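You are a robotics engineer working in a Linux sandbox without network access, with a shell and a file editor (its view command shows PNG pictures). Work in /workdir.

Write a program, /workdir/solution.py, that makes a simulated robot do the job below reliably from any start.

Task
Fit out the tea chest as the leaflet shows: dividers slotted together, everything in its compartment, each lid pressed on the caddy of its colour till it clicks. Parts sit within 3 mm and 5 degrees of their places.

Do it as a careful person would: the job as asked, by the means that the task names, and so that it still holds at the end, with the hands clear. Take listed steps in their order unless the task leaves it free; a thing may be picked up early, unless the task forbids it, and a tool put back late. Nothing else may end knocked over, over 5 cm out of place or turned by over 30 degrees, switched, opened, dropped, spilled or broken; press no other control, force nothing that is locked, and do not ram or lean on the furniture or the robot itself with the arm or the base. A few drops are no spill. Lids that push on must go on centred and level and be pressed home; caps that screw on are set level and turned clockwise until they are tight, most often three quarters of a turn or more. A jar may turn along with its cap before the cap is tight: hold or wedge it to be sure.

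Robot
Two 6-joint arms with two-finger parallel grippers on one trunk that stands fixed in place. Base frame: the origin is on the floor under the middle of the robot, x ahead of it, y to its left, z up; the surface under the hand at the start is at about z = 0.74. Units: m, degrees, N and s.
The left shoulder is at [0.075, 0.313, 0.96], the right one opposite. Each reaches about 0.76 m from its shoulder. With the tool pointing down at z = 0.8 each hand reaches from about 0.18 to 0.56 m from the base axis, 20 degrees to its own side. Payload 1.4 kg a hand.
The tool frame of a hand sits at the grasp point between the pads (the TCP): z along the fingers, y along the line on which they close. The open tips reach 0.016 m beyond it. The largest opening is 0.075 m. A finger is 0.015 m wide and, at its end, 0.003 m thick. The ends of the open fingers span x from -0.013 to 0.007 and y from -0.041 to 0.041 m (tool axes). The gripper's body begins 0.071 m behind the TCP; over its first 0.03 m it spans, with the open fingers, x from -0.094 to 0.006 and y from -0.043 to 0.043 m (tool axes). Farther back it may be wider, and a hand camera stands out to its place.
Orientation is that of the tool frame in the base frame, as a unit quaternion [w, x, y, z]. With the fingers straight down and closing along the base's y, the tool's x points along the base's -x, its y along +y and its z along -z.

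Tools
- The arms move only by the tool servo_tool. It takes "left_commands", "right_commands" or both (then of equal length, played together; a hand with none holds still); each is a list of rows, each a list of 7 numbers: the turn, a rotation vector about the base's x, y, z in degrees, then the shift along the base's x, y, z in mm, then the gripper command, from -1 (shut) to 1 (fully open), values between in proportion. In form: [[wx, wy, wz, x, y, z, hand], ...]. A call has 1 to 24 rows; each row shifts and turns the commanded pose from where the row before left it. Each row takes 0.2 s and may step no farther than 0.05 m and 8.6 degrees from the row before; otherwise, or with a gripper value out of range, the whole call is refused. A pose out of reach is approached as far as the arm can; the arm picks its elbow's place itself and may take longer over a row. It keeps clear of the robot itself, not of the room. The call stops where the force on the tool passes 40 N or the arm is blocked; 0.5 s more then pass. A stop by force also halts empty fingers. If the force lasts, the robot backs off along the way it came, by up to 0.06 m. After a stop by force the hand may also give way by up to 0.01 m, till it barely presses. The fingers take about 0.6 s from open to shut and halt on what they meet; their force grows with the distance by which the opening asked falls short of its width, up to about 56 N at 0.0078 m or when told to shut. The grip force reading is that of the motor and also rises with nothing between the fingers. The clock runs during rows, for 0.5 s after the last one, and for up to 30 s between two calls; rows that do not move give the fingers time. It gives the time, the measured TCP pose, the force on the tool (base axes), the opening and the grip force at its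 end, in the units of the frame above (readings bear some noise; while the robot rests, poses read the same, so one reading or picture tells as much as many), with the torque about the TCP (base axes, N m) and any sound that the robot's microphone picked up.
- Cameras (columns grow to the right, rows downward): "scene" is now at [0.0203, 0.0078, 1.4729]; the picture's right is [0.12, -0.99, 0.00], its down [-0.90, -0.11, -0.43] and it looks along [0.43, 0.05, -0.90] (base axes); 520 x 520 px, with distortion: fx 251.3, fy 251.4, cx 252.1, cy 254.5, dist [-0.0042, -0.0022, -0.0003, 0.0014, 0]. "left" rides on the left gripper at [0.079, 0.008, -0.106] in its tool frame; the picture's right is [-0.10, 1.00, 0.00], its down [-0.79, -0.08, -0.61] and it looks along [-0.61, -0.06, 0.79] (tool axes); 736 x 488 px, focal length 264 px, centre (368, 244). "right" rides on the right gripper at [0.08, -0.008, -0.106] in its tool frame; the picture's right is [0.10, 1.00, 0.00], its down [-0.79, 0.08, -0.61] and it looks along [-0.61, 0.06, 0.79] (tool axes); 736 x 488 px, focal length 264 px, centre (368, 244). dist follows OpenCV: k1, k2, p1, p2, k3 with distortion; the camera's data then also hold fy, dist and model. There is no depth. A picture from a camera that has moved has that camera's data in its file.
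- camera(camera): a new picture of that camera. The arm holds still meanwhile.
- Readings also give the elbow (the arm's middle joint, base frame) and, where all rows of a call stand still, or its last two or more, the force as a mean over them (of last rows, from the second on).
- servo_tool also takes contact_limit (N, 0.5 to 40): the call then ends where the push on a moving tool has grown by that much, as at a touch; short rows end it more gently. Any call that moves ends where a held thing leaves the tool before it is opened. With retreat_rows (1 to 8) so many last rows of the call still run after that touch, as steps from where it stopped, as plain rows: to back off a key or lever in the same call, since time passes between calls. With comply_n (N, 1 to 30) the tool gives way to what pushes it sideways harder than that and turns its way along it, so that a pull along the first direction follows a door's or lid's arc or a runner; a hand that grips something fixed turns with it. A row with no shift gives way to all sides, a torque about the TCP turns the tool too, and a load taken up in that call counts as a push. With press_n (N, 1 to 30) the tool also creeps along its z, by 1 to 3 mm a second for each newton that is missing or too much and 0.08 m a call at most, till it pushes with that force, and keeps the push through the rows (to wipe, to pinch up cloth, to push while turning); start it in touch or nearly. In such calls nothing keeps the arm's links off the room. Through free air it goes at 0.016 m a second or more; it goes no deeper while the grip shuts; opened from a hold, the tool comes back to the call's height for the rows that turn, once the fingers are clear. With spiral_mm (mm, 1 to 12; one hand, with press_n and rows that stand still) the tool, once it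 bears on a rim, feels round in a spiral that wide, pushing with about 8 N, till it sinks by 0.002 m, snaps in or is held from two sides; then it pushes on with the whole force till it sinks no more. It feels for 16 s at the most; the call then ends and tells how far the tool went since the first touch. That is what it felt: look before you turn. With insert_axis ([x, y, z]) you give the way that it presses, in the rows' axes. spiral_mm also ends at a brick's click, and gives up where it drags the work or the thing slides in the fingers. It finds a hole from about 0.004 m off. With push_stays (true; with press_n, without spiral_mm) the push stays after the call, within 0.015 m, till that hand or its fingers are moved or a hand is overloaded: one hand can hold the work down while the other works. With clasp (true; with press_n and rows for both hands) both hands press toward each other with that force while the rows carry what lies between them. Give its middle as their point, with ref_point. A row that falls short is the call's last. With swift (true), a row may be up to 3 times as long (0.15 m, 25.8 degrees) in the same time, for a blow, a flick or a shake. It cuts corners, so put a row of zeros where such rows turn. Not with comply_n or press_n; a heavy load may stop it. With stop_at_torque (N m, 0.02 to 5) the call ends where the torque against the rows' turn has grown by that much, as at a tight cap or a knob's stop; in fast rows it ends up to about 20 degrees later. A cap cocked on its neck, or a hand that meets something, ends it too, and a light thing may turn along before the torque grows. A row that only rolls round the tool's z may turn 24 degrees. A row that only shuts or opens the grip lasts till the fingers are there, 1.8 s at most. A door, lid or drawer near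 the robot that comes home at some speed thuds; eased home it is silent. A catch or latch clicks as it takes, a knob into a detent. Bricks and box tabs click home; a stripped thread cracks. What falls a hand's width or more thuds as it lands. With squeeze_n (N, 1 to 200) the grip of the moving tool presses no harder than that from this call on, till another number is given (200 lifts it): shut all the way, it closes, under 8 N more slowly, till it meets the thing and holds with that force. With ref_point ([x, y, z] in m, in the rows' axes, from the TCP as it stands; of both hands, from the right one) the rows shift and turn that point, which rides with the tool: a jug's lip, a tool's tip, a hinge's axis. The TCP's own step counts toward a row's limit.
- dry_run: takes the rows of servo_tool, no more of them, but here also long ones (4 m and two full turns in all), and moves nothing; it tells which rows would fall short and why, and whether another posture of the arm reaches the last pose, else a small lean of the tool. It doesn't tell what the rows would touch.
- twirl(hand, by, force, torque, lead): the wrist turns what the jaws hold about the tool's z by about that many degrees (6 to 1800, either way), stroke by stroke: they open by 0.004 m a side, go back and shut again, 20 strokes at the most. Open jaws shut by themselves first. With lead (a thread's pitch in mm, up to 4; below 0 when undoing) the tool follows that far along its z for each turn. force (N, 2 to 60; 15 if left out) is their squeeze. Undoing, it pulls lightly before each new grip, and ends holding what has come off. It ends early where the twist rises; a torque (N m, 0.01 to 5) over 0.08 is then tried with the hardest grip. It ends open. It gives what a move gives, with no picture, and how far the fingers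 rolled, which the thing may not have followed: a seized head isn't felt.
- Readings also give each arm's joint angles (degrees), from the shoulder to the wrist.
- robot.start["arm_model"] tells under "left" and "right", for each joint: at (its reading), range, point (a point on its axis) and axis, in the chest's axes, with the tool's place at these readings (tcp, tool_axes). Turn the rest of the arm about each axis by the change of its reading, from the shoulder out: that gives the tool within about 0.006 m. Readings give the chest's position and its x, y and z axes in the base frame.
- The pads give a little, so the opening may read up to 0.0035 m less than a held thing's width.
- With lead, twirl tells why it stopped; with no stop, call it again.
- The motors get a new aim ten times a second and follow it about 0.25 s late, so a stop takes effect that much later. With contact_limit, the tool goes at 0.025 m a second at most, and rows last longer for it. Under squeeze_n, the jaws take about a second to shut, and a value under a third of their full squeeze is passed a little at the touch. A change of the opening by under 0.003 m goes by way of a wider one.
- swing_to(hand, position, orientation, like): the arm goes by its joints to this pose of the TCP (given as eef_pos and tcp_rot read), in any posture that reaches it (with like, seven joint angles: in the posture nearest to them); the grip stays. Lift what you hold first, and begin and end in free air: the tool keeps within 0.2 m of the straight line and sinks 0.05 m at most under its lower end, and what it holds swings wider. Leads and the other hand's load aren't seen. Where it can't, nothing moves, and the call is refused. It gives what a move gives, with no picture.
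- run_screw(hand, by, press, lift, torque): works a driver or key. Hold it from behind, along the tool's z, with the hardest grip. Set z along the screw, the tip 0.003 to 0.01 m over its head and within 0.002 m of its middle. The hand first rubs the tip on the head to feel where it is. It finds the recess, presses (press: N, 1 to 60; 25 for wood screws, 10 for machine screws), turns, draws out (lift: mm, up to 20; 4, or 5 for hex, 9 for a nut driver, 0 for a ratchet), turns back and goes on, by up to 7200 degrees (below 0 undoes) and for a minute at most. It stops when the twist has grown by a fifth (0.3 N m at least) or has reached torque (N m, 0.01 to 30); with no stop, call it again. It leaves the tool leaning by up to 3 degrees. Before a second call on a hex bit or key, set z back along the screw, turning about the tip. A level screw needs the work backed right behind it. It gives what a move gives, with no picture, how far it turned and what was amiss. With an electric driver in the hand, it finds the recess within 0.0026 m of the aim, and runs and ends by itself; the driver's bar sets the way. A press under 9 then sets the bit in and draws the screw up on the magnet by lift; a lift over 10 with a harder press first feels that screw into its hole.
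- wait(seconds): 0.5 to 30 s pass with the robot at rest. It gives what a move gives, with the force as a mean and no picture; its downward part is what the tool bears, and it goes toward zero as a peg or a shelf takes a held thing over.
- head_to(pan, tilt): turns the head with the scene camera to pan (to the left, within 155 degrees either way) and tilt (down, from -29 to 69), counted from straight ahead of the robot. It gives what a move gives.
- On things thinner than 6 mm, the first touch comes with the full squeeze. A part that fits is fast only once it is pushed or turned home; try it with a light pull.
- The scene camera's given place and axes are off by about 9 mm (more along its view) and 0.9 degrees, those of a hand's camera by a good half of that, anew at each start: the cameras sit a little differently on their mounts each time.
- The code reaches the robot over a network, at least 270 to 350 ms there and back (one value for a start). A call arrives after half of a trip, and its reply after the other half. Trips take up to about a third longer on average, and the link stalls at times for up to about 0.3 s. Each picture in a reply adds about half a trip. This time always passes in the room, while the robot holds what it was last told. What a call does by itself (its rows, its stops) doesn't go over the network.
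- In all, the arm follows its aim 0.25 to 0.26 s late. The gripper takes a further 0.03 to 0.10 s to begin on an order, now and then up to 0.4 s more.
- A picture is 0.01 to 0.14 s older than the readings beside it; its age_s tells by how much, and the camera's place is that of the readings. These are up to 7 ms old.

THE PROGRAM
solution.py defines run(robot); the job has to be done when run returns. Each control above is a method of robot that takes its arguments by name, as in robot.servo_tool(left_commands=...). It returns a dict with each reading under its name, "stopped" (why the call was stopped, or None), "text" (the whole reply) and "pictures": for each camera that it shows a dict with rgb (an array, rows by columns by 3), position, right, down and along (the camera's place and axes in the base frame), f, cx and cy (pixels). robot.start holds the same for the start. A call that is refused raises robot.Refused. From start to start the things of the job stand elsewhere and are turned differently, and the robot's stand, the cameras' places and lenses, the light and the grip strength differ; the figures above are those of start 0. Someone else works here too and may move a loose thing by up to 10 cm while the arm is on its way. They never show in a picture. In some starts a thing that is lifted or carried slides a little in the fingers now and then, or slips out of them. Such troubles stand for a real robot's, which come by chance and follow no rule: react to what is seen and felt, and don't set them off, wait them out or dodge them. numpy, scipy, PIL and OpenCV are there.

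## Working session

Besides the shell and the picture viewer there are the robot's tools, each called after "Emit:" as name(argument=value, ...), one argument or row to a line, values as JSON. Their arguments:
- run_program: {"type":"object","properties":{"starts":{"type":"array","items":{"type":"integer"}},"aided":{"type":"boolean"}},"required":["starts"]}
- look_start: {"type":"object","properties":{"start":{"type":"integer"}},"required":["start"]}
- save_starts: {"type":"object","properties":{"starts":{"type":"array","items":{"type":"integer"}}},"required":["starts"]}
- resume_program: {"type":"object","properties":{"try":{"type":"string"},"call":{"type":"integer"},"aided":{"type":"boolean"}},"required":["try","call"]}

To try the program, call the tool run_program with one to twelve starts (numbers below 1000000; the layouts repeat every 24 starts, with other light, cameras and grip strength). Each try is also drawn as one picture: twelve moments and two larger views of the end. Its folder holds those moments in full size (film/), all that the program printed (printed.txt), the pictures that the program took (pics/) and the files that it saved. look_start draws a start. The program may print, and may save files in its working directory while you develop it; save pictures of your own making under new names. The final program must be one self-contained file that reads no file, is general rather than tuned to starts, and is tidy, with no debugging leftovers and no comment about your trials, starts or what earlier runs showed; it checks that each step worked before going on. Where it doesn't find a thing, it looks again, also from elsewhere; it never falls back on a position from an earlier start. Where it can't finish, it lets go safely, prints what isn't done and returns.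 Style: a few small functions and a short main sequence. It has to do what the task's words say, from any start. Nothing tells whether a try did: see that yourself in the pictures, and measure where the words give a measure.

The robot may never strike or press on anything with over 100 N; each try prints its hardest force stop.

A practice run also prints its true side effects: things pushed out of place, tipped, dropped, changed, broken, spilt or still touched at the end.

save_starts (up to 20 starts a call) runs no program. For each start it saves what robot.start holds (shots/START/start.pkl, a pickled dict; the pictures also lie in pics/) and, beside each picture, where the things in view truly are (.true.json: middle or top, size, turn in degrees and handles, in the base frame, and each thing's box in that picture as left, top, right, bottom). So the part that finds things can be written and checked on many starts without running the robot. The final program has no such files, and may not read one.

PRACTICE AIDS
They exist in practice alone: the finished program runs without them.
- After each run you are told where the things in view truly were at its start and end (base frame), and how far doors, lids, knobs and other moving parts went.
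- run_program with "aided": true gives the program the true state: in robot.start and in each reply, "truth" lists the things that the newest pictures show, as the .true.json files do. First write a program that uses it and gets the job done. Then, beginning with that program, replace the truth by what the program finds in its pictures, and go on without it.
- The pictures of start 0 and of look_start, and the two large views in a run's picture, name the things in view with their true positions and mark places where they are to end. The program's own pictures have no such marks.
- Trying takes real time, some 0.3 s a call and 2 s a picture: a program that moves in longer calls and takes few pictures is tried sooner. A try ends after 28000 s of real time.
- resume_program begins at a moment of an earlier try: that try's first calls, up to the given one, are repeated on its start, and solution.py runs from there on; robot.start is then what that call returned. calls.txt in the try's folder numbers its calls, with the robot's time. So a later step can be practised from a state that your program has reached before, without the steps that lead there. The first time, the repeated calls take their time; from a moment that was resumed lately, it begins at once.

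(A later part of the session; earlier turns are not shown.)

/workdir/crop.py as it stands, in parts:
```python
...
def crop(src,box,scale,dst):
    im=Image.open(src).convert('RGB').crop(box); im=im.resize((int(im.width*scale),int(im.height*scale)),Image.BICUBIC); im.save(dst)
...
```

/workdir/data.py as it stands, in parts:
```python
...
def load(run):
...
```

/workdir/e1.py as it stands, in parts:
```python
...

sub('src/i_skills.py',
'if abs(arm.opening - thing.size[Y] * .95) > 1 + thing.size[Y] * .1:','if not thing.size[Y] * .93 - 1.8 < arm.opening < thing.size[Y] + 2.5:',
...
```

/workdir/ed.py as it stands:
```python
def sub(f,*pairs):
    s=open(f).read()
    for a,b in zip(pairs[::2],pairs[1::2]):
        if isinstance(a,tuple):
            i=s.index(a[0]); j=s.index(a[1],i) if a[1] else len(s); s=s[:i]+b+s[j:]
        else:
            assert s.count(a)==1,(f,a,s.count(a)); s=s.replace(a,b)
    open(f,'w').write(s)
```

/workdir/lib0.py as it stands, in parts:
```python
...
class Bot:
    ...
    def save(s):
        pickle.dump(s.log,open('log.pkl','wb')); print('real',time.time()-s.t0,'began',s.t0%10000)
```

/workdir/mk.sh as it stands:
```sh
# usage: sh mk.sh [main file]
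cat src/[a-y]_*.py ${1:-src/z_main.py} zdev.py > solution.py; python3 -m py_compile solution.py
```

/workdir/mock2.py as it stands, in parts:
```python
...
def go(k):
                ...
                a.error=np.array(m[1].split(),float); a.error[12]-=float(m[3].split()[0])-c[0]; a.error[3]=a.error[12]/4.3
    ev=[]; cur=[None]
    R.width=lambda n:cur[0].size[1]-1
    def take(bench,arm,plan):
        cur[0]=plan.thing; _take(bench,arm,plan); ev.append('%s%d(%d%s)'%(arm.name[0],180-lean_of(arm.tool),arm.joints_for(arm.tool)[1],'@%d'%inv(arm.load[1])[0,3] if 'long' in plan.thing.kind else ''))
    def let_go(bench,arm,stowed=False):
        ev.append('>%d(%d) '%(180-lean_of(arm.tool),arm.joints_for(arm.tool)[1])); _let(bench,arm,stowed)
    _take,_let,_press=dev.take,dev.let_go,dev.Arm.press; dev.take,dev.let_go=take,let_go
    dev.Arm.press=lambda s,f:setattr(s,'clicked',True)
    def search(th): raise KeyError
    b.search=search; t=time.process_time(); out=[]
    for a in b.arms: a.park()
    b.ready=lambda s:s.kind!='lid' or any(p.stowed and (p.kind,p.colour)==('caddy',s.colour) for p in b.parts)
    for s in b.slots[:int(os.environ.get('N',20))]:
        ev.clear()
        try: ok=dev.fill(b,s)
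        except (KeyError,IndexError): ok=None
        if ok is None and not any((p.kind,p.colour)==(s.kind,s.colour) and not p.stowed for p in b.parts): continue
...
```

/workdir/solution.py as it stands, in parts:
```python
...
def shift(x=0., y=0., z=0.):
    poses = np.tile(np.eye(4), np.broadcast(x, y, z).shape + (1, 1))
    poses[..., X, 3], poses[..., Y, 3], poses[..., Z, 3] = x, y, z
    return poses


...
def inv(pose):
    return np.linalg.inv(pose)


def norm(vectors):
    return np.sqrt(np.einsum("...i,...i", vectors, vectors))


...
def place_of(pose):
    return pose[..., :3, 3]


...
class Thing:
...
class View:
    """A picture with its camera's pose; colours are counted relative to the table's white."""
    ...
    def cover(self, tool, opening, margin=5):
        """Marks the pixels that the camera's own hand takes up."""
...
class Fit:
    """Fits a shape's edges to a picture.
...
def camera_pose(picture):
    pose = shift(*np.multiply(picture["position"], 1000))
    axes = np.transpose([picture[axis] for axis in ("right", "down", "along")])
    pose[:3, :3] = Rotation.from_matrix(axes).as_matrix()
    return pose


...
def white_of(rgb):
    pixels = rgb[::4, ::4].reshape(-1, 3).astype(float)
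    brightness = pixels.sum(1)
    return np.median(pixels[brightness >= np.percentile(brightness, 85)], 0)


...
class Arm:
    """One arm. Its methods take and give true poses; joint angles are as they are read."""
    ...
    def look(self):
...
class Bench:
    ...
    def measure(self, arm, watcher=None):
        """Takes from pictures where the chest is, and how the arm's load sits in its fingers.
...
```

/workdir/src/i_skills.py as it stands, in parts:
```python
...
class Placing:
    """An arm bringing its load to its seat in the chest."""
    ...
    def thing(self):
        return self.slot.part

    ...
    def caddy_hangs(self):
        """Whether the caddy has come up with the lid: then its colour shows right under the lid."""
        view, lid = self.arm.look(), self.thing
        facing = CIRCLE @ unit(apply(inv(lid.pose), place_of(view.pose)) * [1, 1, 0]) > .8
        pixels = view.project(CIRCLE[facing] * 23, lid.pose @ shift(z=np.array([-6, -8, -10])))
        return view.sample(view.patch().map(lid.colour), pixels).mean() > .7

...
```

```bash
cd /workdir && cat > /tmp/e3.py <<'EOF'
from ed import sub
sub('src/i_skills.py', 'view, lid = self.arm.look(), self.thing', 'view, lid = self.bench.measure(self.arm), self.thing',
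 'pixels).mean() > .7', 'pixels).mean() > .45')
s=open('mock2.py').read()
s=s.replace("    dev.Arm.press=lambda s,f:setattr(s,'clicked',True)\n", '''    cnt={}
    def press(s,f):
        c=s.load[0].colour; cnt[c]=cnt.get(c,0)+1; ev.append('p%d'%f)
        if cnt[c]>{'green':0,'yellow':4,'red':99,'blue':4,'purple':0}[c]: s.clicked=True
    dev.Arm.press=press
    dev.Placing.caddy_hangs=lambda s:(ev.append('H'),s.thing.colour!='blue')[1]
''')
open('mock3.py','w').write(s)
EOF
PYTHONPATH=/workdir python3 /tmp/e3.py && sh mk.sh && N=15 timeout 100 python3 mock3.py 1 | cut -c1-900; python3 fin.py solution.py && cp solution.py final_041.py && cat > /tmp/t2.py <<'EOF'
import sys,json,types,numpy as np
sys.path.insert(0,'/workdir')
from final_041 import *
from PIL import Image
for n in (526,528,540,542):
    f=f'runs/040_start241/pics/{n}_right.png'; p=json.load(open(f[:-3]+'json')); p['rgb']=np.array(Image.open(f).convert('RGB'))
    cam=camera_pose(p); v=View(p,cam,white_of(p['rgb'])); s=-1
    m=np.eye(4); m[:3,:3]=Rotation.from_matrix(np.transpose([[-.1*s,1,0],[-.79,-.08*s,-.61],[-.61,-.06*s,.79]])).as_matrix(); m[:3,3]=[80,8*s,-106]
    tool=cam@inv(m); start=shift(*place_of(tool@shift(z=8)))@shift(z=-9)
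    lid=Thing('lid','purple'); lid.pose=Fit(v,lid.edges,start,start,(5,5,5,4,4,.1)).pose; v.cover(tool,46)
    me=types.SimpleNamespace(bench=types.SimpleNamespace(measure=lambda a:v),arm=None,thing=lid)
    print(n,Placing.caddy_hangs(me))
EOF
timeout 30 python3 /tmp/t2.py; diff final_040.py final_041.py
```

```text
Setback: no red lid is within reach.
Setback: the blue lid has not clicked.
1 [514. -67.] wolo:l29(48@-60)>29(30) wosh:r39(12)>39(51) wosh:l34(21)>34(29) wosh:l24(31)>24(39) wosh:l14(44)>14(38) grca:r29(58)>29(22) yeca:r24(59)>24(27) reca:r59(23)>59(36),r19(52)>19(31) blca:r24(23)>24(49) puca:r19(53)>19(42) grcl:r29(54)p6p2>29(18) yecl:r24(26)p6p12p17p22Hp6p2>24(26) **reli: blcl:r14(35)p6p12p17p22Hp6p2>14(24) pucl:r14(58)p6p2>14(32) calls 185 pics 132 rows 1339 cpu 8
unread attrs set() lines 2163 long []
526 False
528 False
540 True
542 True
1961a1962,1977
>     def press_home(self, goal, snug):
>         """Lowers a lid, and presses ever harder till it clicks. A loose one that stays high is on the rim."""
>         with contextlib.suppress(Setback):
>             self.arm.lean(goal, 2)
>             for force in (6, 12, 17, 22):
>                 on_rim = force > 6 and not snug and self.heights().mean() > 4.5
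>                 if not (self.arm.clicked or on_rim):
>                     self.arm.press(force)
> 
>     def caddy_hangs(self):
>         """Whether the caddy has come up with the lid: then its colour shows right under the lid."""
>         view, lid = self.bench.measure(self.arm), self.thing
>         facing = CIRCLE @ unit(apply(inv(lid.pose), place_of(view.pose)) * [1, 1, 0]) > .8
>         pixels = view.project(CIRCLE[facing] * 23, lid.pose @ shift(z=np.array([-6, -8, -10])))
>         return view.sample(view.patch().map(lid.colour), pixels).mean() > .45
> 
1973,1980c1989,1998
<         arm.clicked = False
<         with contextlib.suppress(Setback):
<             arm.lean(on_caddy(1), 2)
<             for force in (6, 12, 17, 22):
<                 on_rim = force > 6 and self.heights().mean() > 4.5
<                 if not (arm.clicked or on_rim):
<                     arm.press(force)
<         if not (arm.clicked and arm.load):
---
>         arm.clicked = snug = False
>         self.press_home(on_caddy(1), snug)
>         for _ in range(2):
>             if arm.load and not arm.clicked:
>                 arm.slide(on_caddy(22), 6)
>                 snug = arm.clicked or self.caddy_hangs()
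>                 if not snug:
>                     break
>                 self.press_home(on_caddy(1), snug)
>         if not (arm.load and (arm.clicked or snug)):
1981a2000,2001
>         if not arm.clicked:
>             print(f"The {self.thing} has been pressed and holds fast, but no click was heard.")
```

Emit:
run_program(
  starts=[250,251,252,253,254,255,256,257,258,259],
)

```text
start 250: the program ran to its end; ended at 1204 s after 737 calls; force stops 0; side effects: none; picture: runs/041_start250/film.png
truly, at the start (base frame, m): long divider middle [0.488, 0.246, 0.767], turned 0.0 degrees; short divider middle [0.408, 0.288, 0.767], turned 0.0 degrees; short divider middle [0.408, 0.338, 0.767], turned 0.0 degrees; short divider middle [0.408, 0.388, 0.767], turned 0.0 degrees; short divider middle [0.408, 0.438, 0.767], turned 0.0 degrees; green tea caddy middle [0.78, -0.297, 0.77], turned -122.0 degrees; yellow tea caddy middle [0.528, -0.325, 0.778], turned -90.0 degrees; red tea caddy middle [0.491, -0.46, 0.77], turned 38.0 degrees; blue tea caddy middle [0.6, -0.197, 0.778], turned -90.0 degrees; purple tea caddy middle [0.654, -0.455, 0.77], turned 93.0 degrees; honey jar middle [0.681, 0.331, 0.769], turned -55.0 degrees; creamer jar middle [0.433, 0.577, 0.769], turned -134.0 degrees; pink sugar carton middle [0.736, 0.5, 0.769], turned 2.0 degrees; creamer jar middle [0.697, 0.407, 0.769], turned 175.0 degrees; honey jar middle [0.553, 0.537, 0.769], turned -30.0 degrees; green caddy lid middle [0.405, -0.373, 0.756], turned -38.0 degrees
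truly, at the end (base frame, m): long divider middle [0.514, 0.032, 0.767], turned -90.0 degrees; short divider middle [0.514, -0.052, 0.767], turned 0.0 degrees; short divider middle [0.514, 0.004, 0.767], turned 0.0 degrees; short divider middle [0.514, 0.06, 0.767], turned 0.0 degrees; short divider middle [0.514, 0.116, 0.767], turned 0.0 degrees; green tea caddy middle [0.542, 0.143, 0.778], turned -53.0 degrees; yellow tea caddy middle [0.542, 0.088, 0.778], turned -48.0 degrees; red tea caddy middle [0.541, 0.033, 0.778], turned 96.0 degrees; blue tea caddy middle [0.542, -0.024, 0.778], turned -51.0 degrees; purple tea caddy middle [0.541, -0.081, 0.778], turned 150.0 degrees; honey jar middle [0.484, 0.144, 0.777], turned -93.0 degrees; creamer jar middle [0.486, -0.024, 0.777], turned 91.0 degrees; pink sugar carton middle [0.486, 0.032, 0.777], turned 0.0 degrees; creamer jar middle [0.485, 0.087, 0.777], turned 69.0 degrees; honey jar middle [0.487, -0.081, 0.777], turned -87.0 degrees; green caddy lid middle [0.542, 0.143, 0.806], turned 4.0 degrees

start 251: the program ran to its end; ended at 1094 s after 698 calls; force stops 0; side effects: none; picture: runs/041_start251/film.png
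truly, at the start (base frame, m): long divider middle [0.488, 0.246, 0.767], turned 0.0 degrees; short divider middle [0.408, 0.288, 0.767], turned 0.0 degrees; short divider middle [0.408, 0.338, 0.767], turned 0.0 degrees; short divider middle [0.408, 0.388, 0.767], turned 0.0 degrees; short divider middle [0.408, 0.438, 0.767], turned 0.0 degrees; green tea caddy middle [0.524, -0.504, 0.77], turned 122.0 degrees; yellow tea caddy middle [0.479, -0.373, 0.778], turned 26.0 degrees; red tea caddy middle [0.316, -0.441, 0.77], turned -74.0 degrees; blue tea caddy middle [0.6, -0.197, 0.778], turned -90.0 degrees; purple tea caddy middle [0.679, -0.384, 0.77], turned -27.0 degrees; honey jar middle [0.52, 0.346, 0.777], turned 163.0 degrees; creamer jar middle [0.714, 0.45, 0.769], turned -164.0 degrees; pink sugar carton middle [0.525, 0.426, 0.777], turned 53.0 degrees; creamer jar middle [0.436, 0.561, 0.769], turned 33.0 degrees; honey jar middle [0.611, 0.432, 0.777], turned 94.0 degrees; green caddy lid middle [0.315, -0.172, 0.753], turned 42.0 degrees
truly, at the end (base frame, m): long divider middle [0.513, 0.035, 0.767], turned -90.0 degrees; short divider middle [0.513, -0.049, 0.767], turned 0.0 degrees; short divider middle [0.513, 0.007, 0.767], turned 0.0 degrees; short divider middle [0.513, 0.063, 0.767], turned 0.0 degrees; short divider middle [0.513, 0.119, 0.767], turned 0.0 degrees; green tea caddy middle [0.542, 0.148, 0.778], turned -157.0 degrees; yellow tea caddy middle [0.542, 0.09, 0.778], turned 101.0 degrees; red tea caddy middle [0.541, 0.034, 0.778], turned 29.0 degrees; blue tea caddy middle [0.541, -0.022, 0.778], turned -62.0 degrees; purple tea caddy middle [0.542, -0.077, 0.778], turned 26.0 degrees; honey jar middle [0.486, -0.077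, 0.777], turned 120.0 degrees; creamer jar middle [0.485, 0.091, 0.777], turned 162.0 degrees; pink sugar carton middle [0.485, 0.035, 0.777], turned 0.0 degrees; creamer jar middle [0.486, -0.021, 0.777], turned -106.0 degrees; honey jar middle [0.485, 0.147, 0.777], turned 41.0 degrees; green caddy lid middle [0.542, 0.148, 0.806], turned -159.0 degrees
Setback: something holds the right hand up.

start 252: the program ran to its end; ended at 1327 s after 839 calls; force stops 0; side effects: none; picture: runs/041_start252/film.png
truly, at the start (base frame, m): long divider middle [0.488, 0.146, 0.767], turned 0.0 degrees; short divider middle [0.408, 0.188, 0.767], turned 0.0 degrees; short divider middle [0.408, 0.238, 0.767], turned 0.0 degrees; short divider middle [0.408, 0.288, 0.767], turned 0.0 degrees; short divider middle [0.408, 0.338, 0.767], turned 0.0 degrees; green tea caddy middle [0.67, -0.458, 0.77], turned 7.0 degrees; yellow tea caddy middle [0.573, -0.558, 0.77], turned -88.0 degrees; red tea caddy middle [0.785, -0.42, 0.77], turned -59.0 degrees; blue tea caddy middle [0.6, -0.297, 0.778], turned -90.0 degrees; purple tea caddy middle [0.528, -0.339, 0.778], turned -90.0 degrees; honey jar middle [0.664, 0.228, 0.773], turned -64.0 degrees; creamer jar middle [0.513, 0.225, 0.777], turned -9.0 degrees; pink sugar carton middle [0.418, 0.413, 0.769], turned -141.0 degrees; creamer jar middle [0.673, 0.426, 0.769], turned -109.0 degrees; honey jar middle [0.511, 0.344, 0.777], turned -90.0 degrees; green caddy lid middle [0.322, -0.498, 0.753], turned -174.0 degrees
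truly, at the end (base frame, m): long divider middle [0.513, -0.067, 0.767], turned 90.0 degrees; short divider middle [0.513, -0.151, 0.767], turned 0.0 degrees; short divider middle [0.513, 0.017, 0.767], turned 0.0 degrees; short divider middle [0.513, -0.039, 0.767], turned 0.0 degrees; short divider middle [0.513, -0.095, 0.767], turned 0.0 degrees; green tea caddy middle [0.54, 0.045, 0.778], turned 74.0 degrees; yellow tea caddy middle [0.541, -0.011, 0.778], turned -29.0 degrees; red tea caddy middle [0.541, -0.067, 0.778], turned -54.0 degrees; blue tea caddy middle [0.541, -0.124, 0.778], turned -49.0 degrees; purple tea caddy middle [0.541, -0.179, 0.778], turned -46.0 degrees; honey jar middle [0.484, 0.046, 0.777], turned -95.0 degrees; creamer jar middle [0.485, -0.124, 0.777], turned -56.0 degrees; pink sugar carton middle [0.485, -0.067, 0.777], turned -180.0 degrees; creamer jar middle [0.484, -0.011, 0.777], turned -167.0 degrees; honey jar middle [0.485, -0.179, 0.777], turned -149.0 degrees; green caddy lid middle [0.54, 0.045, 0.806], turned -21.0 degrees
Setback: the yellow lid is not where it was.

start 253: the program ran to its end; ended at 1113 s after 702 calls; force stops 0; side effects: none; picture: runs/041_start253/film.png
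truly, at the start (base frame, m): long divider middle [0.488, 0.146, 0.767], turned 0.0 degrees; short divider middle [0.408, 0.188, 0.767], turned 0.0 degrees; short divider middle [0.408, 0.238, 0.767], turned 0.0 degrees; short divider middle [0.408, 0.288, 0.767], turned 0.0 degrees; short divider middle [0.408, 0.338, 0.767], turned 0.0 degrees; green tea caddy middle [0.302, -0.438, 0.77], turned -97.0 degrees; yellow tea caddy middle [0.666, -0.474, 0.774], turned 153.0 degrees; red tea caddy middle [0.532, -0.525, 0.774], turned 81.0 degrees; blue tea caddy middle [0.6, -0.297, 0.778], turned -90.0 degrees; purple tea caddy middle [0.528, -0.339, 0.778], turned -90.0 degrees; honey jar middle [0.679, 0.266, 0.769], turned -91.0 degrees; creamer jar middle [0.547, 0.464, 0.769], turned 136.0 degrees; pink sugar carton middle [0.636, 0.401, 0.773], turned -82.0 degrees; creamer jar middle [0.38, 0.442, 0.769], turned -58.0 degrees; honey jar middle [0.595, 0.31, 0.777], turned 83.0 degrees; green caddy lid middle [0.448, -0.467, 0.756], turned 180.0 degrees
truly, at the end (base frame, m): long divider middle [0.516, -0.066, 0.767], turned 90.0 degrees; short divider middle [0.516, -0.15, 0.767], turned -1.0 degrees; short divider middle [0.517, 0.018, 0.767], turned -1.0 degrees; short divider middle [0.516, -0.094, 0.767], turned -1.0 degrees; short divider middle [0.517, -0.038, 0.767], turned 0.0 degrees; green tea caddy middle [0.547, 0.045, 0.778], turned -6.0 degrees; yellow tea caddy middle [0.545, -0.011, 0.778], turned 165.0 degrees; red tea caddy middle [0.545, -0.066, 0.778], turned 179.0 degrees; blue tea caddy middle [0.543, -0.123, 0.778], turned -48.0 degrees; purple tea caddy middle [0.545, -0.177, 0.778], turned -40.0 degrees; honey jar middle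 [0.489, 0.047, 0.777], turned -94.0 degrees; creamer jar middle [0.489, -0.009, 0.777], turned 90.0 degrees; pink sugar carton middle [0.488, -0.066, 0.777], turned -90.0 degrees; creamer jar middle [0.49, -0.122, 0.777], turned -130.0 degrees; honey jar middle [0.488, -0.177, 0.777], turned 11.0 degrees; green caddy lid middle [0.547, 0.045, 0.806], turned -113.0 degrees

start 254: the program ran to its end; ended at 1223 s after 724 calls; force stops 0; side effects: none; picture: runs/041_start254/film.png
truly, at the start (base frame, m): long divider middle [0.488, 0.246, 0.767], turned 0.0 degrees; short divider middle [0.408, 0.288, 0.767], turned 0.0 degrees; short divider middle [0.408, 0.338, 0.767], turned 0.0 degrees; short divider middle [0.408, 0.388, 0.767], turned 0.0 degrees; short divider middle [0.408, 0.438, 0.767], turned 0.0 degrees; green tea caddy middle [0.6, -0.282, 0.778], turned -90.0 degrees; yellow tea caddy middle [0.406, -0.428, 0.774], turned 75.0 degrees; red tea caddy middle [0.66, -0.415, 0.774], turned -37.0 degrees; blue tea caddy middle [0.494, -0.446, 0.77], turned 104.0 degrees; purple tea caddy middle [0.528, -0.239, 0.778], turned -90.0 degrees; honey jar middle [0.51, 0.523, 0.761], turned 0.0 degrees; pink sugar carton middle [0.725, 0.448, 0.769], turned 172.0 degrees; creamer jar middle [0.576, 0.338, 0.777], turned 48.0 degrees; honey jar middle [0.286, 0.333, 0.769], turned -154.0 degrees; green caddy lid middle [0.605, -0.506, 0.748], turned -176.0 degrees; yellow caddy lid middle [0.371, 0.077, 0.748], turned -168.0 degrees
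truly, at the end (base frame, m): long divider middle [0.513, 0.035, 0.767], turned -90.0 degrees; short divider middle [0.513, -0.049, 0.767], turned 0.0 degrees; short divider middle [0.513, 0.007, 0.767], turned 0.0 degrees; short divider middle [0.514, 0.063, 0.767], turned 0.0 degrees; short divider middle [0.513, 0.119, 0.767], turned 0.0 degrees; green tea caddy middle [0.541, 0.146, 0.778], turned -22.0 degrees; yellow tea caddy middle [0.542, 0.091, 0.778], turned 174.0 degrees; red tea caddy middle [0.541, 0.035, 0.778], turned 10.0 degrees; blue tea caddy middle [0.541, -0.021, 0.778], turned 174.0 degrees; purple tea caddy middle [0.542, -0.076, 0.778], turned -46.0 degrees; honey jar middle [0.486, 0.148, 0.777], turned -140.0 degrees; creamer jar middle [0.485, 0.09, 0.777], turned 27.0 degrees; pink sugar carton middle [0.484, 0.035, 0.777], turned -180.0 degrees; creamer jar middle [0.486, -0.022, 0.777], turned 0.0 degrees; honey jar middle [0.485, -0.077, 0.777], turned -121.0 degrees; green caddy lid middle [0.541, 0.146, 0.806], turned -114.0 degrees
Setback: the white jar has slipped out.

start 255: the program ran to its end; ended at 1277 s after 751 calls; force stops 0; side effects: none; picture: runs/041_start255/film.png
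truly, at the start (base frame, m): long divider middle [0.488, 0.096, 0.767], turned 0.0 degrees; short divider middle [0.408, 0.138, 0.767], turned 0.0 degrees; short divider middle [0.408, 0.188, 0.767], turned 0.0 degrees; short divider middle [0.408, 0.238, 0.767], turned 0.0 degrees; short divider middle [0.408, 0.288, 0.767], turned 0.0 degrees; green tea caddy middle [0.6, -0.432, 0.778], turned -90.0 degrees; yellow tea caddy middle [0.521, -0.61, 0.77], turned 87.0 degrees; red tea caddy middle [0.611, -0.552, 0.778], turned 124.0 degrees; blue tea caddy middle [0.525, -0.513, 0.778], turned 121.0 degrees; purple tea caddy middle [0.775, -0.535, 0.77], turned -116.0 degrees; honey jar middle [0.718, 0.272, 0.769], turned -174.0 degrees; creamer jar middle [0.629, 0.383, 0.761], turned 178.0 degrees; pink sugar carton middle [0.455, 0.379, 0.769], turned 88.0 degrees; creamer jar middle [0.384, 0.414, 0.769], turned 176.0 degrees; honey jar middle [0.309, 0.308, 0.772], turned -2.0 degrees; green caddy lid middle [0.4, -0.573, 0.753], turned -167.0 degrees
truly, at the end (base frame, m): long divider middle [0.514, -0.118, 0.767], turned 90.0 degrees; short divider middle [0.514, -0.202, 0.767], turned 0.0 degrees; short divider middle [0.514, -0.145, 0.767], turned 0.0 degrees; short divider middle [0.515, -0.033, 0.767], turned 0.0 degrees; short divider middle [0.515, -0.089, 0.767], turned 0.0 degrees; green tea caddy middle [0.542, -0.005, 0.778], turned -45.0 degrees; yellow tea caddy middle [0.542, -0.061, 0.778], turned 158.0 degrees; red tea caddy middle [0.541, -0.117, 0.778], turned -167.0 degrees; blue tea caddy middle [0.541, -0.174, 0.778], turned -159.0 degrees; purple tea caddy middle [0.542, -0.228, 0.778], turned 1.0 degrees; honey jar middle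 [0.486, -0.004, 0.777], turned 144.0 degrees; creamer jar middle [0.486, -0.062, 0.777], turned 42.0 degrees; pink sugar carton middle [0.487, -0.118, 0.777], turned 0.0 degrees; creamer jar middle [0.485, -0.173, 0.777], turned 55.0 degrees; honey jar middle [0.486, -0.228, 0.777], turned -141.0 degrees; green caddy lid middle [0.542, -0.005, 0.806], turned -85.0 degrees
Setback: something holds the right hand up.
Setback: the fingers do not get round the purple caddy.

start 256: the program ran to its end; ended at 1241 s after 793 calls; force stops 0; side effects: none; picture: runs/041_start256/film.png
truly, at the start (base frame, m): long divider middle [0.488, 0.246, 0.767], turned 0.0 degrees; short divider middle [0.408, 0.288, 0.767], turned 0.0 degrees; short divider middle [0.408, 0.338, 0.767], turned 0.0 degrees; short divider middle [0.408, 0.388, 0.767], turned 0.0 degrees; short divider middle [0.408, 0.438, 0.767], turned 0.0 degrees; green tea caddy middle [0.6, -0.282, 0.778], turned -90.0 degrees; yellow tea caddy middle [0.658, -0.45, 0.77], turned -63.0 degrees; red tea caddy middle [0.552, -0.403, 0.778], turned 93.0 degrees; blue tea caddy middle [0.6, -0.197, 0.778], turned -90.0 degrees; purple tea caddy middle [0.381, -0.353, 0.778], turned 71.0 degrees; honey jar middle [0.637, 0.553, 0.769], turned 109.0 degrees; pink sugar carton middle [0.689, 0.325, 0.769], turned 30.0 degrees; creamer jar middle [0.599, 0.317, 0.777], turned 61.0 degrees; honey jar middle [0.43, 0.54, 0.769], turned 127.0 degrees; green caddy lid middle [0.467, -0.411, 0.755], turned -132.0 degrees; yellow caddy lid middle [0.363, 0.076, 0.748], turned -66.0 degrees
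truly, at the end (base frame, m): long divider middle [0.513, 0.033, 0.767], turned -90.0 degrees; short divider middle [0.513, -0.051, 0.767], turned 0.0 degrees; short divider middle [0.513, 0.005, 0.767], turned 0.0 degrees; short divider middle [0.513, 0.061, 0.767], turned 0.0 degrees; short divider middle [0.513, 0.116, 0.767], turned 0.0 degrees; green tea caddy middle [0.541, 0.143, 0.778], turned -18.0 degrees; yellow tea caddy middle [0.543, 0.089, 0.778], turned -33.0 degrees; red tea caddy middle [0.54, 0.033, 0.778], turned 141.0 degrees; blue tea caddy middle [0.541, -0.021, 0.778], turned -61.0 degrees; purple tea caddy middle [0.541, -0.079, 0.778], turned 116.0 degrees; honey jar middle [0.485, 0.146, 0.777], turned 39.0 degrees; creamer jar middle [0.486, 0.09, 0.777], turned -68.0 degrees; pink sugar carton middle [0.485, 0.033, 0.777], turned 0.0 degrees; creamer jar middle [0.485, -0.023, 0.777], turned 17.0 degrees; honey jar middle [0.485, -0.08, 0.777], turned 51.0 degrees; green caddy lid middle [0.541, 0.143, 0.806], turned -81.0 degrees

start 257: the program ran to its end; ended at 1301 s after 817 calls; force stops 0; side effects: none; picture: runs/041_start257/film.png
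truly, at the start (base frame, m): long divider middle [0.488, 0.146, 0.767], turned 0.0 degrees; short divider middle [0.408, 0.188, 0.767], turned 0.0 degrees; short divider middle [0.408, 0.238, 0.767], turned 0.0 degrees; short divider middle [0.408, 0.288, 0.767], turned 0.0 degrees; short divider middle [0.408, 0.338, 0.767], turned 0.0 degrees; green tea caddy middle [0.607, -0.617, 0.77], turned -6.0 degrees; yellow tea caddy middle [0.543, -0.497, 0.778], turned 172.0 degrees; red tea caddy middle [0.614, -0.547, 0.763], turned -179.0 degrees; blue tea caddy middle [0.62, -0.42, 0.778], turned 24.0 degrees; purple tea caddy middle [0.523, -0.432, 0.778], turned -8.0 degrees; honey jar middle [0.562, 0.343, 0.777], turned -156.0 degrees; creamer jar middle [0.691, 0.254, 0.769], turned -169.0 degrees; pink sugar carton middle [0.715, 0.36, 0.769], turned -130.0 degrees; creamer jar middle [0.517, 0.469, 0.769], turned -74.0 degrees; honey jar middle [0.609, 0.447, 0.769], turned -28.0 degrees; green caddy lid middle [0.452, -0.498, 0.756], turned -176.0 degrees
truly, at the end (base frame, m): long divider middle [0.513, -0.069, 0.767], turned -90.0 degrees; short divider middle [0.513, -0.153, 0.767], turned -1.0 degrees; short divider middle [0.514, 0.015, 0.767], turned 0.0 degrees; short divider middle [0.513, -0.041, 0.767], turned 0.0 degrees; short divider middle [0.513, -0.097, 0.767], turned 0.0 degrees; green tea caddy middle [0.541, 0.043, 0.778], turned 64.0 degrees; yellow tea caddy middle [0.54, -0.012, 0.778], turned -102.0 degrees; red tea caddy middle [0.541, -0.07, 0.778], turned -88.0 degrees; blue tea caddy middle [0.542, -0.124, 0.778], turned 84.0 degrees; purple tea caddy middle [0.541, -0.18, 0.778], turned 56.0 degrees; honey jar middle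 [0.485, -0.181, 0.777], turned 125.0 degrees; creamer jar middle [0.486, -0.012, 0.777], turned 144.0 degrees; pink sugar carton middle [0.486, -0.07, 0.777], turned 90.0 degrees; creamer jar middle [0.484, -0.124, 0.777], turned 162.0 degrees; honey jar middle [0.487, 0.045, 0.777], turned -83.0 degrees; green caddy lid middle [0.541, 0.043, 0.806], turned -124.0 degrees

start 258: the program ran to its end; ended at 1151 s after 741 calls; force stops 0; side effects: none; picture: runs/041_start258/film.png
truly, at the start (base frame, m): long divider middle [0.488, 0.146, 0.767], turned 0.0 degrees; short divider middle [0.408, 0.188, 0.767], turned 0.0 degrees; short divider middle [0.408, 0.238, 0.767], turned 0.0 degrees; short divider middle [0.408, 0.288, 0.767], turned 0.0 degrees; short divider middle [0.408, 0.338, 0.767], turned 0.0 degrees; green tea caddy middle [0.534, -0.496, 0.778], turned -78.0 degrees; yellow tea caddy middle [0.31, -0.355, 0.77], turned 78.0 degrees; red tea caddy middle [0.653, -0.562, 0.77], turned -179.0 degrees; blue tea caddy middle [0.679, -0.456, 0.77], turned 118.0 degrees; purple tea caddy middle [0.352, -0.527, 0.774], turned 37.0 degrees; honey jar middle [0.726, 0.18, 0.769], turned 18.0 degrees; creamer jar middle [0.724, 0.343, 0.769], turned 148.0 degrees; pink sugar carton middle [0.492, 0.454, 0.769], turned -46.0 degrees; creamer jar middle [0.58, 0.246, 0.777], turned -178.0 degrees; honey jar middle [0.564, 0.345, 0.777], turned -53.0 degrees; green caddy lid middle [0.448, -0.467, 0.756], turned 180.0 degrees
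truly, at the end (base frame, m): long divider middle [0.513, -0.067, 0.767], turned -90.0 degrees; short divider middle [0.513, -0.151, 0.767], turned 0.0 degrees; short divider middle [0.514, 0.017, 0.767], turned 0.0 degrees; short divider middle [0.514, -0.095, 0.767], turned 0.0 degrees; short divider middle [0.513, -0.039, 0.767], turned 0.0 degrees; green tea caddy middle [0.541, 0.044, 0.778], turned -14.0 degrees; yellow tea caddy middle [0.542, -0.01, 0.778], turned 160.0 degrees; red tea caddy middle [0.541, -0.068, 0.778], turned -106.0 degrees; blue tea caddy middle [0.54, -0.124, 0.778], turned 160.0 degrees; purple tea caddy middle [0.54, -0.18, 0.778], turned 137.0 degrees; honey jar middle [0.485, 0.046, 0.777], turned 3.0 degrees; creamer jar middle [0.485, -0.012, 0.777], turned 107.0 degrees; pink sugar carton middle [0.486, -0.066, 0.777], turned -90.0 degrees; creamer jar middle [0.486, -0.122, 0.777], turned 122.0 degrees; honey jar middle [0.486, -0.18, 0.777], turned -105.0 degrees; green caddy lid middle [0.541, 0.044, 0.806], turned -121.0 degrees
Setback: the white jar is not where it was.

start 259: the program ran to its end; ended at 1516 s after 925 calls; force stops 0; side effects: none; picture: runs/041_start259/film.png
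truly, at the start (base frame, m): long divider middle [0.538, 0.096, 0.767], turned 0.0 degrees; short divider middle [0.458, 0.138, 0.767], turned 0.0 degrees; short divider middle [0.458, 0.188, 0.767], turned 0.0 degrees; short divider middle [0.458, 0.238, 0.767], turned 0.0 degrees; short divider middle [0.458, 0.288, 0.767], turned 0.0 degrees; green tea caddy middle [0.414, -0.577, 0.774], turned 22.0 degrees; yellow tea caddy middle [0.706, -0.607, 0.77], turned -57.0 degrees; blue tea caddy middle [0.52, -0.641, 0.77], turned -16.0 degrees; purple tea caddy middle [0.368, -0.46, 0.775], turned 79.0 degrees; honey jar middle [0.671, 0.285, 0.777], turned 96.0 degrees; creamer jar middle [0.732, 0.183, 0.769], turned -160.0 degrees; pink sugar carton middle [0.568, 0.201, 0.777], turned -20.0 degrees; creamer jar middle [0.54, 0.398, 0.769], turned 168.0 degrees; honey jar middle [0.728, 0.391, 0.769], turned 114.0 degrees; green caddy lid middle [0.511, -0.54, 0.756], turned 22.0 degrees; yellow caddy lid middle [0.419, -0.196, 0.748], turned -11.0 degrees
truly, at the end (base frame, m): long divider middle [0.575, -0.113, 0.767], turned 90.0 degrees; short divider middle [0.574, -0.197, 0.767], turned -1.0 degrees; short divider middle [0.575, -0.141, 0.767], turned -1.0 degrees; short divider middle [0.576, -0.029, 0.767], turned 0.0 degrees; short divider middle [0.575, -0.085, 0.767], turned -1.0 degrees; green tea caddy middle [0.604, -0.001, 0.778], turned 144.0 degrees; yellow tea caddy middle [0.602, -0.058, 0.778], turned 48.0 degrees; red tea caddy middle [0.604, -0.115, 0.778], turned 25.0 degrees; blue tea caddy middle [0.602, -0.17, 0.778], turned 76.0 degrees; purple tea caddy middle [0.603, -0.225, 0.778], turned -118.0 degrees; honey jar middle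 [0.547, -0.225, 0.777], turned 50.0 degrees; creamer jar middle [0.547, -0.056, 0.777], turned -168.0 degrees; pink sugar carton middle [0.548, -0.112, 0.777], turned -91.0 degrees; creamer jar middle [0.547, -0.169, 0.777], turned 132.0 degrees; honey jar middle [0.547, -0.001, 0.777], turned 103.0 degrees; green caddy lid middle [0.604, -0.001, 0.806], turned 99.0 degrees
Setback: the green caddy has caught on an edge.
```

```bash
cd /workdir && cat > /tmp/m.py <<'EOF'
import numpy as np, glob
from PIL import Image
D={250:"514 32 514 -52 514 4 514 60 514 116 542 143 542 88 541 33 542 -24 541 -81 484 144 486 -24 486 32 485 87 487 -81",
251:"513 35 513 -49 513 7 513 63 513 119 542 148 542 90 541 34 541 -22 542 -77 486 -77 485 91 485 35 486 -21 485 147",
252:"513 -67 513 -151 513 17 513 -39 513 -95 540 45 541 -11 541 -67 541 -124 541 -179 484 46 485 -124 485 -67 484 -11 485 -179",
253:"516 -66 516 -150 517 18 516 -94 517 -38 547 45 545 -11 545 -66 543 -123 545 -177 489 47 489 -9 488 -66 490 -122 488 -177",
254:"513 35 513 -49 513 7 514 63 513 119 541 146 542 91 541 35 541 -21 542 -76 486 148 485 90 484 35 486 -22 485 -77",
255:"514 -118 514 -202 514 -145 515 -33 515 -89 542 -5 542 -61 541 -117 541 -174 542 -228 486 -4 486 -62 487 -118 485 -173 486 -228",
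256:"513 33 513 -51 513 5 513 61 513 116 541 143 543 89 540 33 541 -21 541 -79 485 146 486 90 485 33 485 -23 485 -80",
257:"513 -69 513 -153 514 15 513 -41 513 -97 541 43 540 -12 541 -70 542 -124 541 -180 485 -181 486 -12 486 -70 484 -124 487 45",
258:"513 -67 513 -151 514 17 514 -95 513 -39 541 44 542 -10 541 -68 540 -124 540 -180 485 46 485 -12 486 -66 486 -122 486 -180",
259:"575 -113 574 -197 575 -141 576 -29 575 -85 604 -1 602 -58 604 -115 602 -170 603 -225 547 -225 547 -56 548 -112 547 -169 547 -1"}
for k,s in D.items():
    p=np.array(s.split(),float).reshape(-1,2); c=p[:5].mean(0); q=p-c
    a=np.polyfit(q[:5,1],q[:5,0],1)[0]; q=np.c_[q[:,0]-a*q[:,1],q[:,1]+a*q[:,0]]
    g=[(28,y) for y in (112,56,0,-56,-112)]+[(-28,np.sign(q[10+i,1])*y) for i,y in enumerate((112,56,0,56,112))]
    print(k,'worst %.1f mm'%np.linalg.norm(q[5:]-g,axis=1).max(),'chest turn %.1f'%np.degrees(a))
import cv2
W=Image.new('RGB',(5*380,4*300))
for i,n in enumerate(D):
    for j,side in enumerate(('left','right')):
        fs=sorted(glob.glob(f'runs/041_start{n}/pics/*_{side}.png'),key=lambda x:int(x.split('/')[-1].split('_')[0]))
        im=Image.open(fs[-1]).convert('RGB'); h=cv2.cvtColor(np.array(im),cv2.COLOR_RGB2HSV)
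        m=(h[...,1]>110)&(h[...,2]>60)&(h[...,0]>45)&(h[...,0]<170); m[330:]=0
        y,x=[int(np.median(v)) for v in np.nonzero(m)]
        W.paste(im.crop((x-190,y-160,x+190,y+140)),((i%5)*380,((i//5)*2+j)*300))
W.save('v/c.png')
EOF
timeout 60 python3 /tmp/m.py; grep -c -E "Not done|no click|not clicked" runs/041_start*/printed.txt; cmp solution.py runs/041_start250/solution.py && echo same; grep -n -E "^(import|from) |open\(|LOG|TRUTH|SHOW|debug" solution.py
```

```text
250 worst 2.0 mm chest turn 0.0
251 worst 1.4 mm chest turn 0.0
252 worst 1.4 mm chest turn 0.0
253 worst 2.0 mm chest turn 0.4
254 worst 1.4 mm chest turn 0.1
255 worst 1.7 mm chest turn 0.4
256 worst 2.2 mm chest turn 0.0
257 worst 2.2 mm chest turn 0.3
258 worst 1.5 mm chest turn 0.2
259 worst 2.0 mm chest turn 0.6
runs/041_start250/printed.txt:0
runs/041_start251/printed.txt:0
runs/041_start252/printed.txt:0
runs/041_start253/printed.txt:0
runs/041_start254/printed.txt:0
runs/041_start255/printed.txt:0
runs/041_start256/printed.txt:0
runs/041_start257/printed.txt:0
runs/041_start258/printed.txt:0
runs/041_start259/printed.txt:0
same
7:import contextlib
8:import copy
9:import itertools
11:import cv2
12:import numpy as np
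13:from scipy.optimize import least_squares
14:from scipy.spatial.transform import Rotation
```

View /workdir/v/c.png

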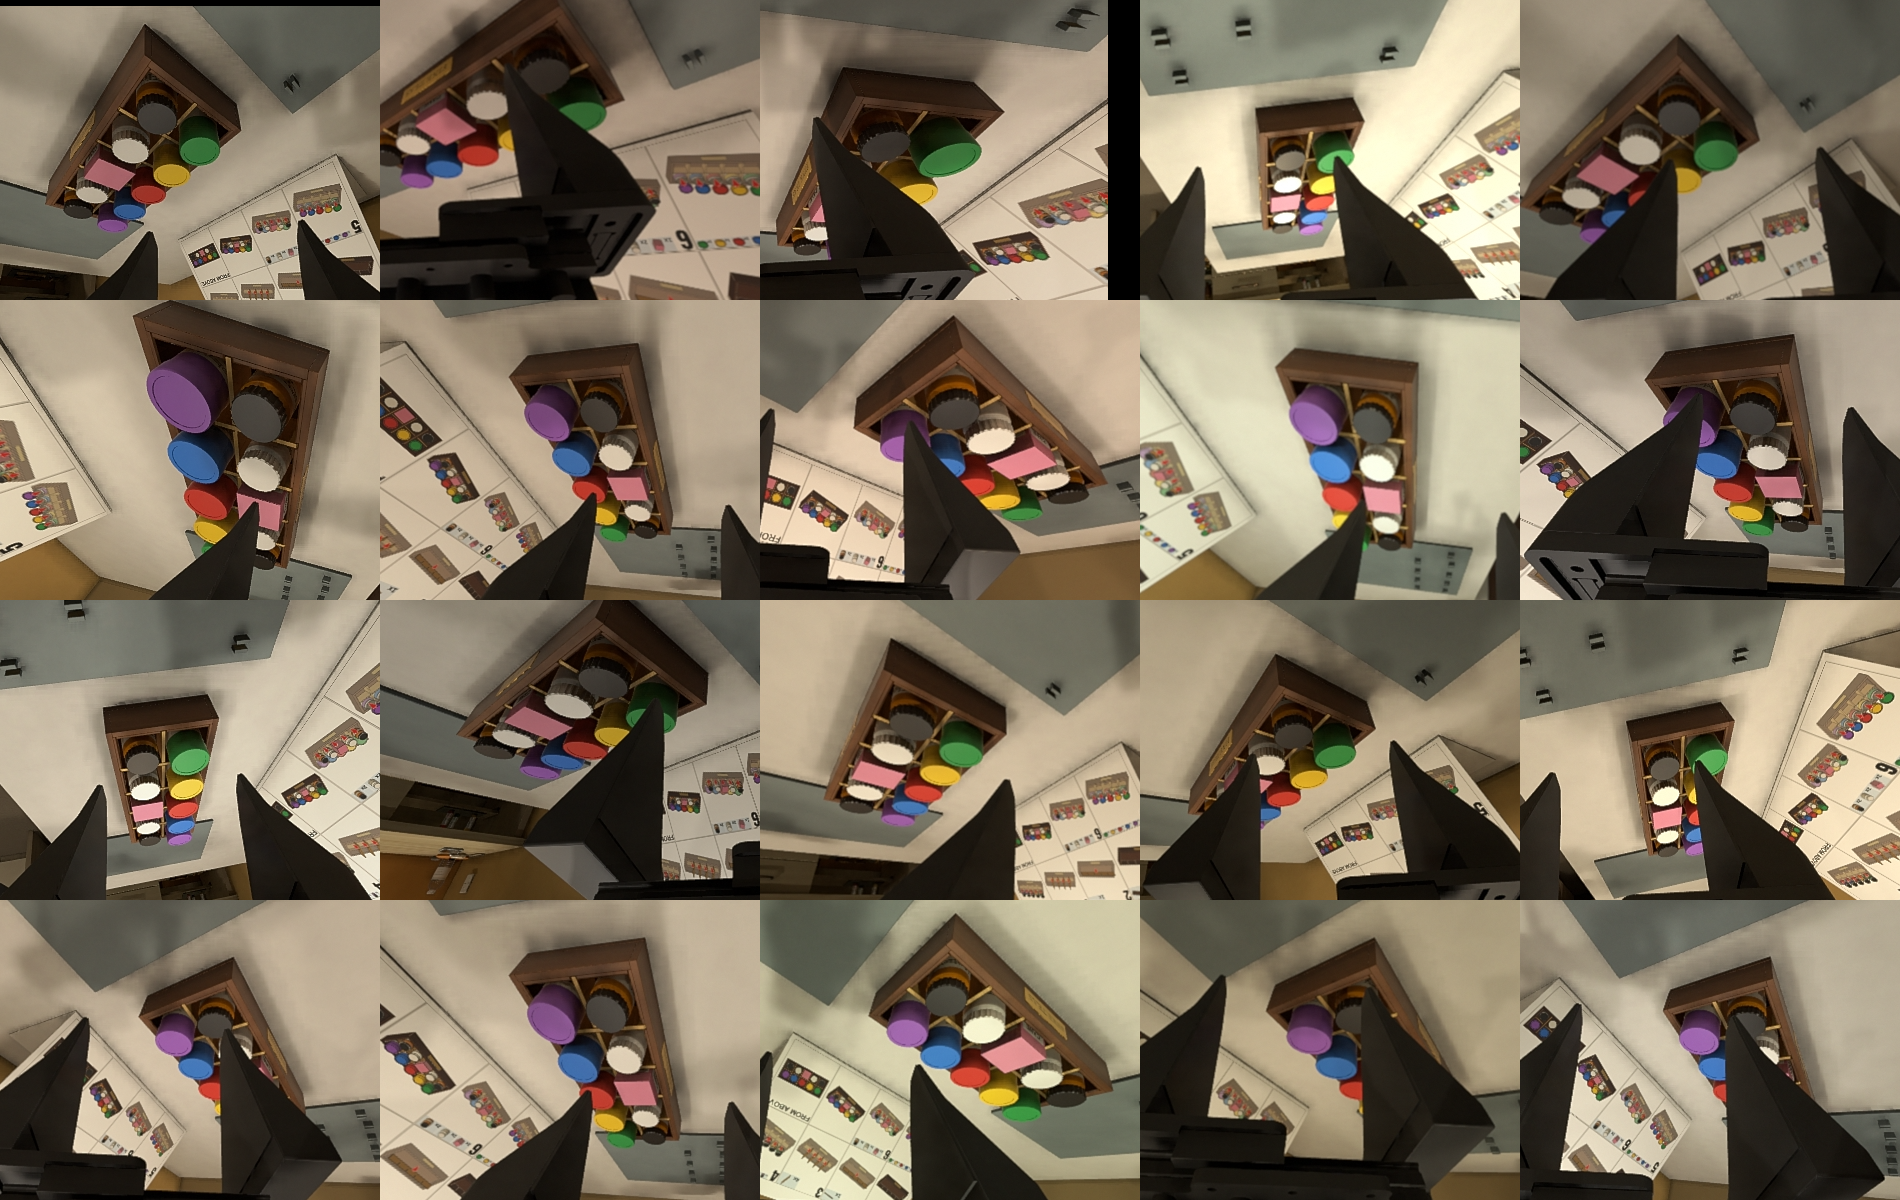

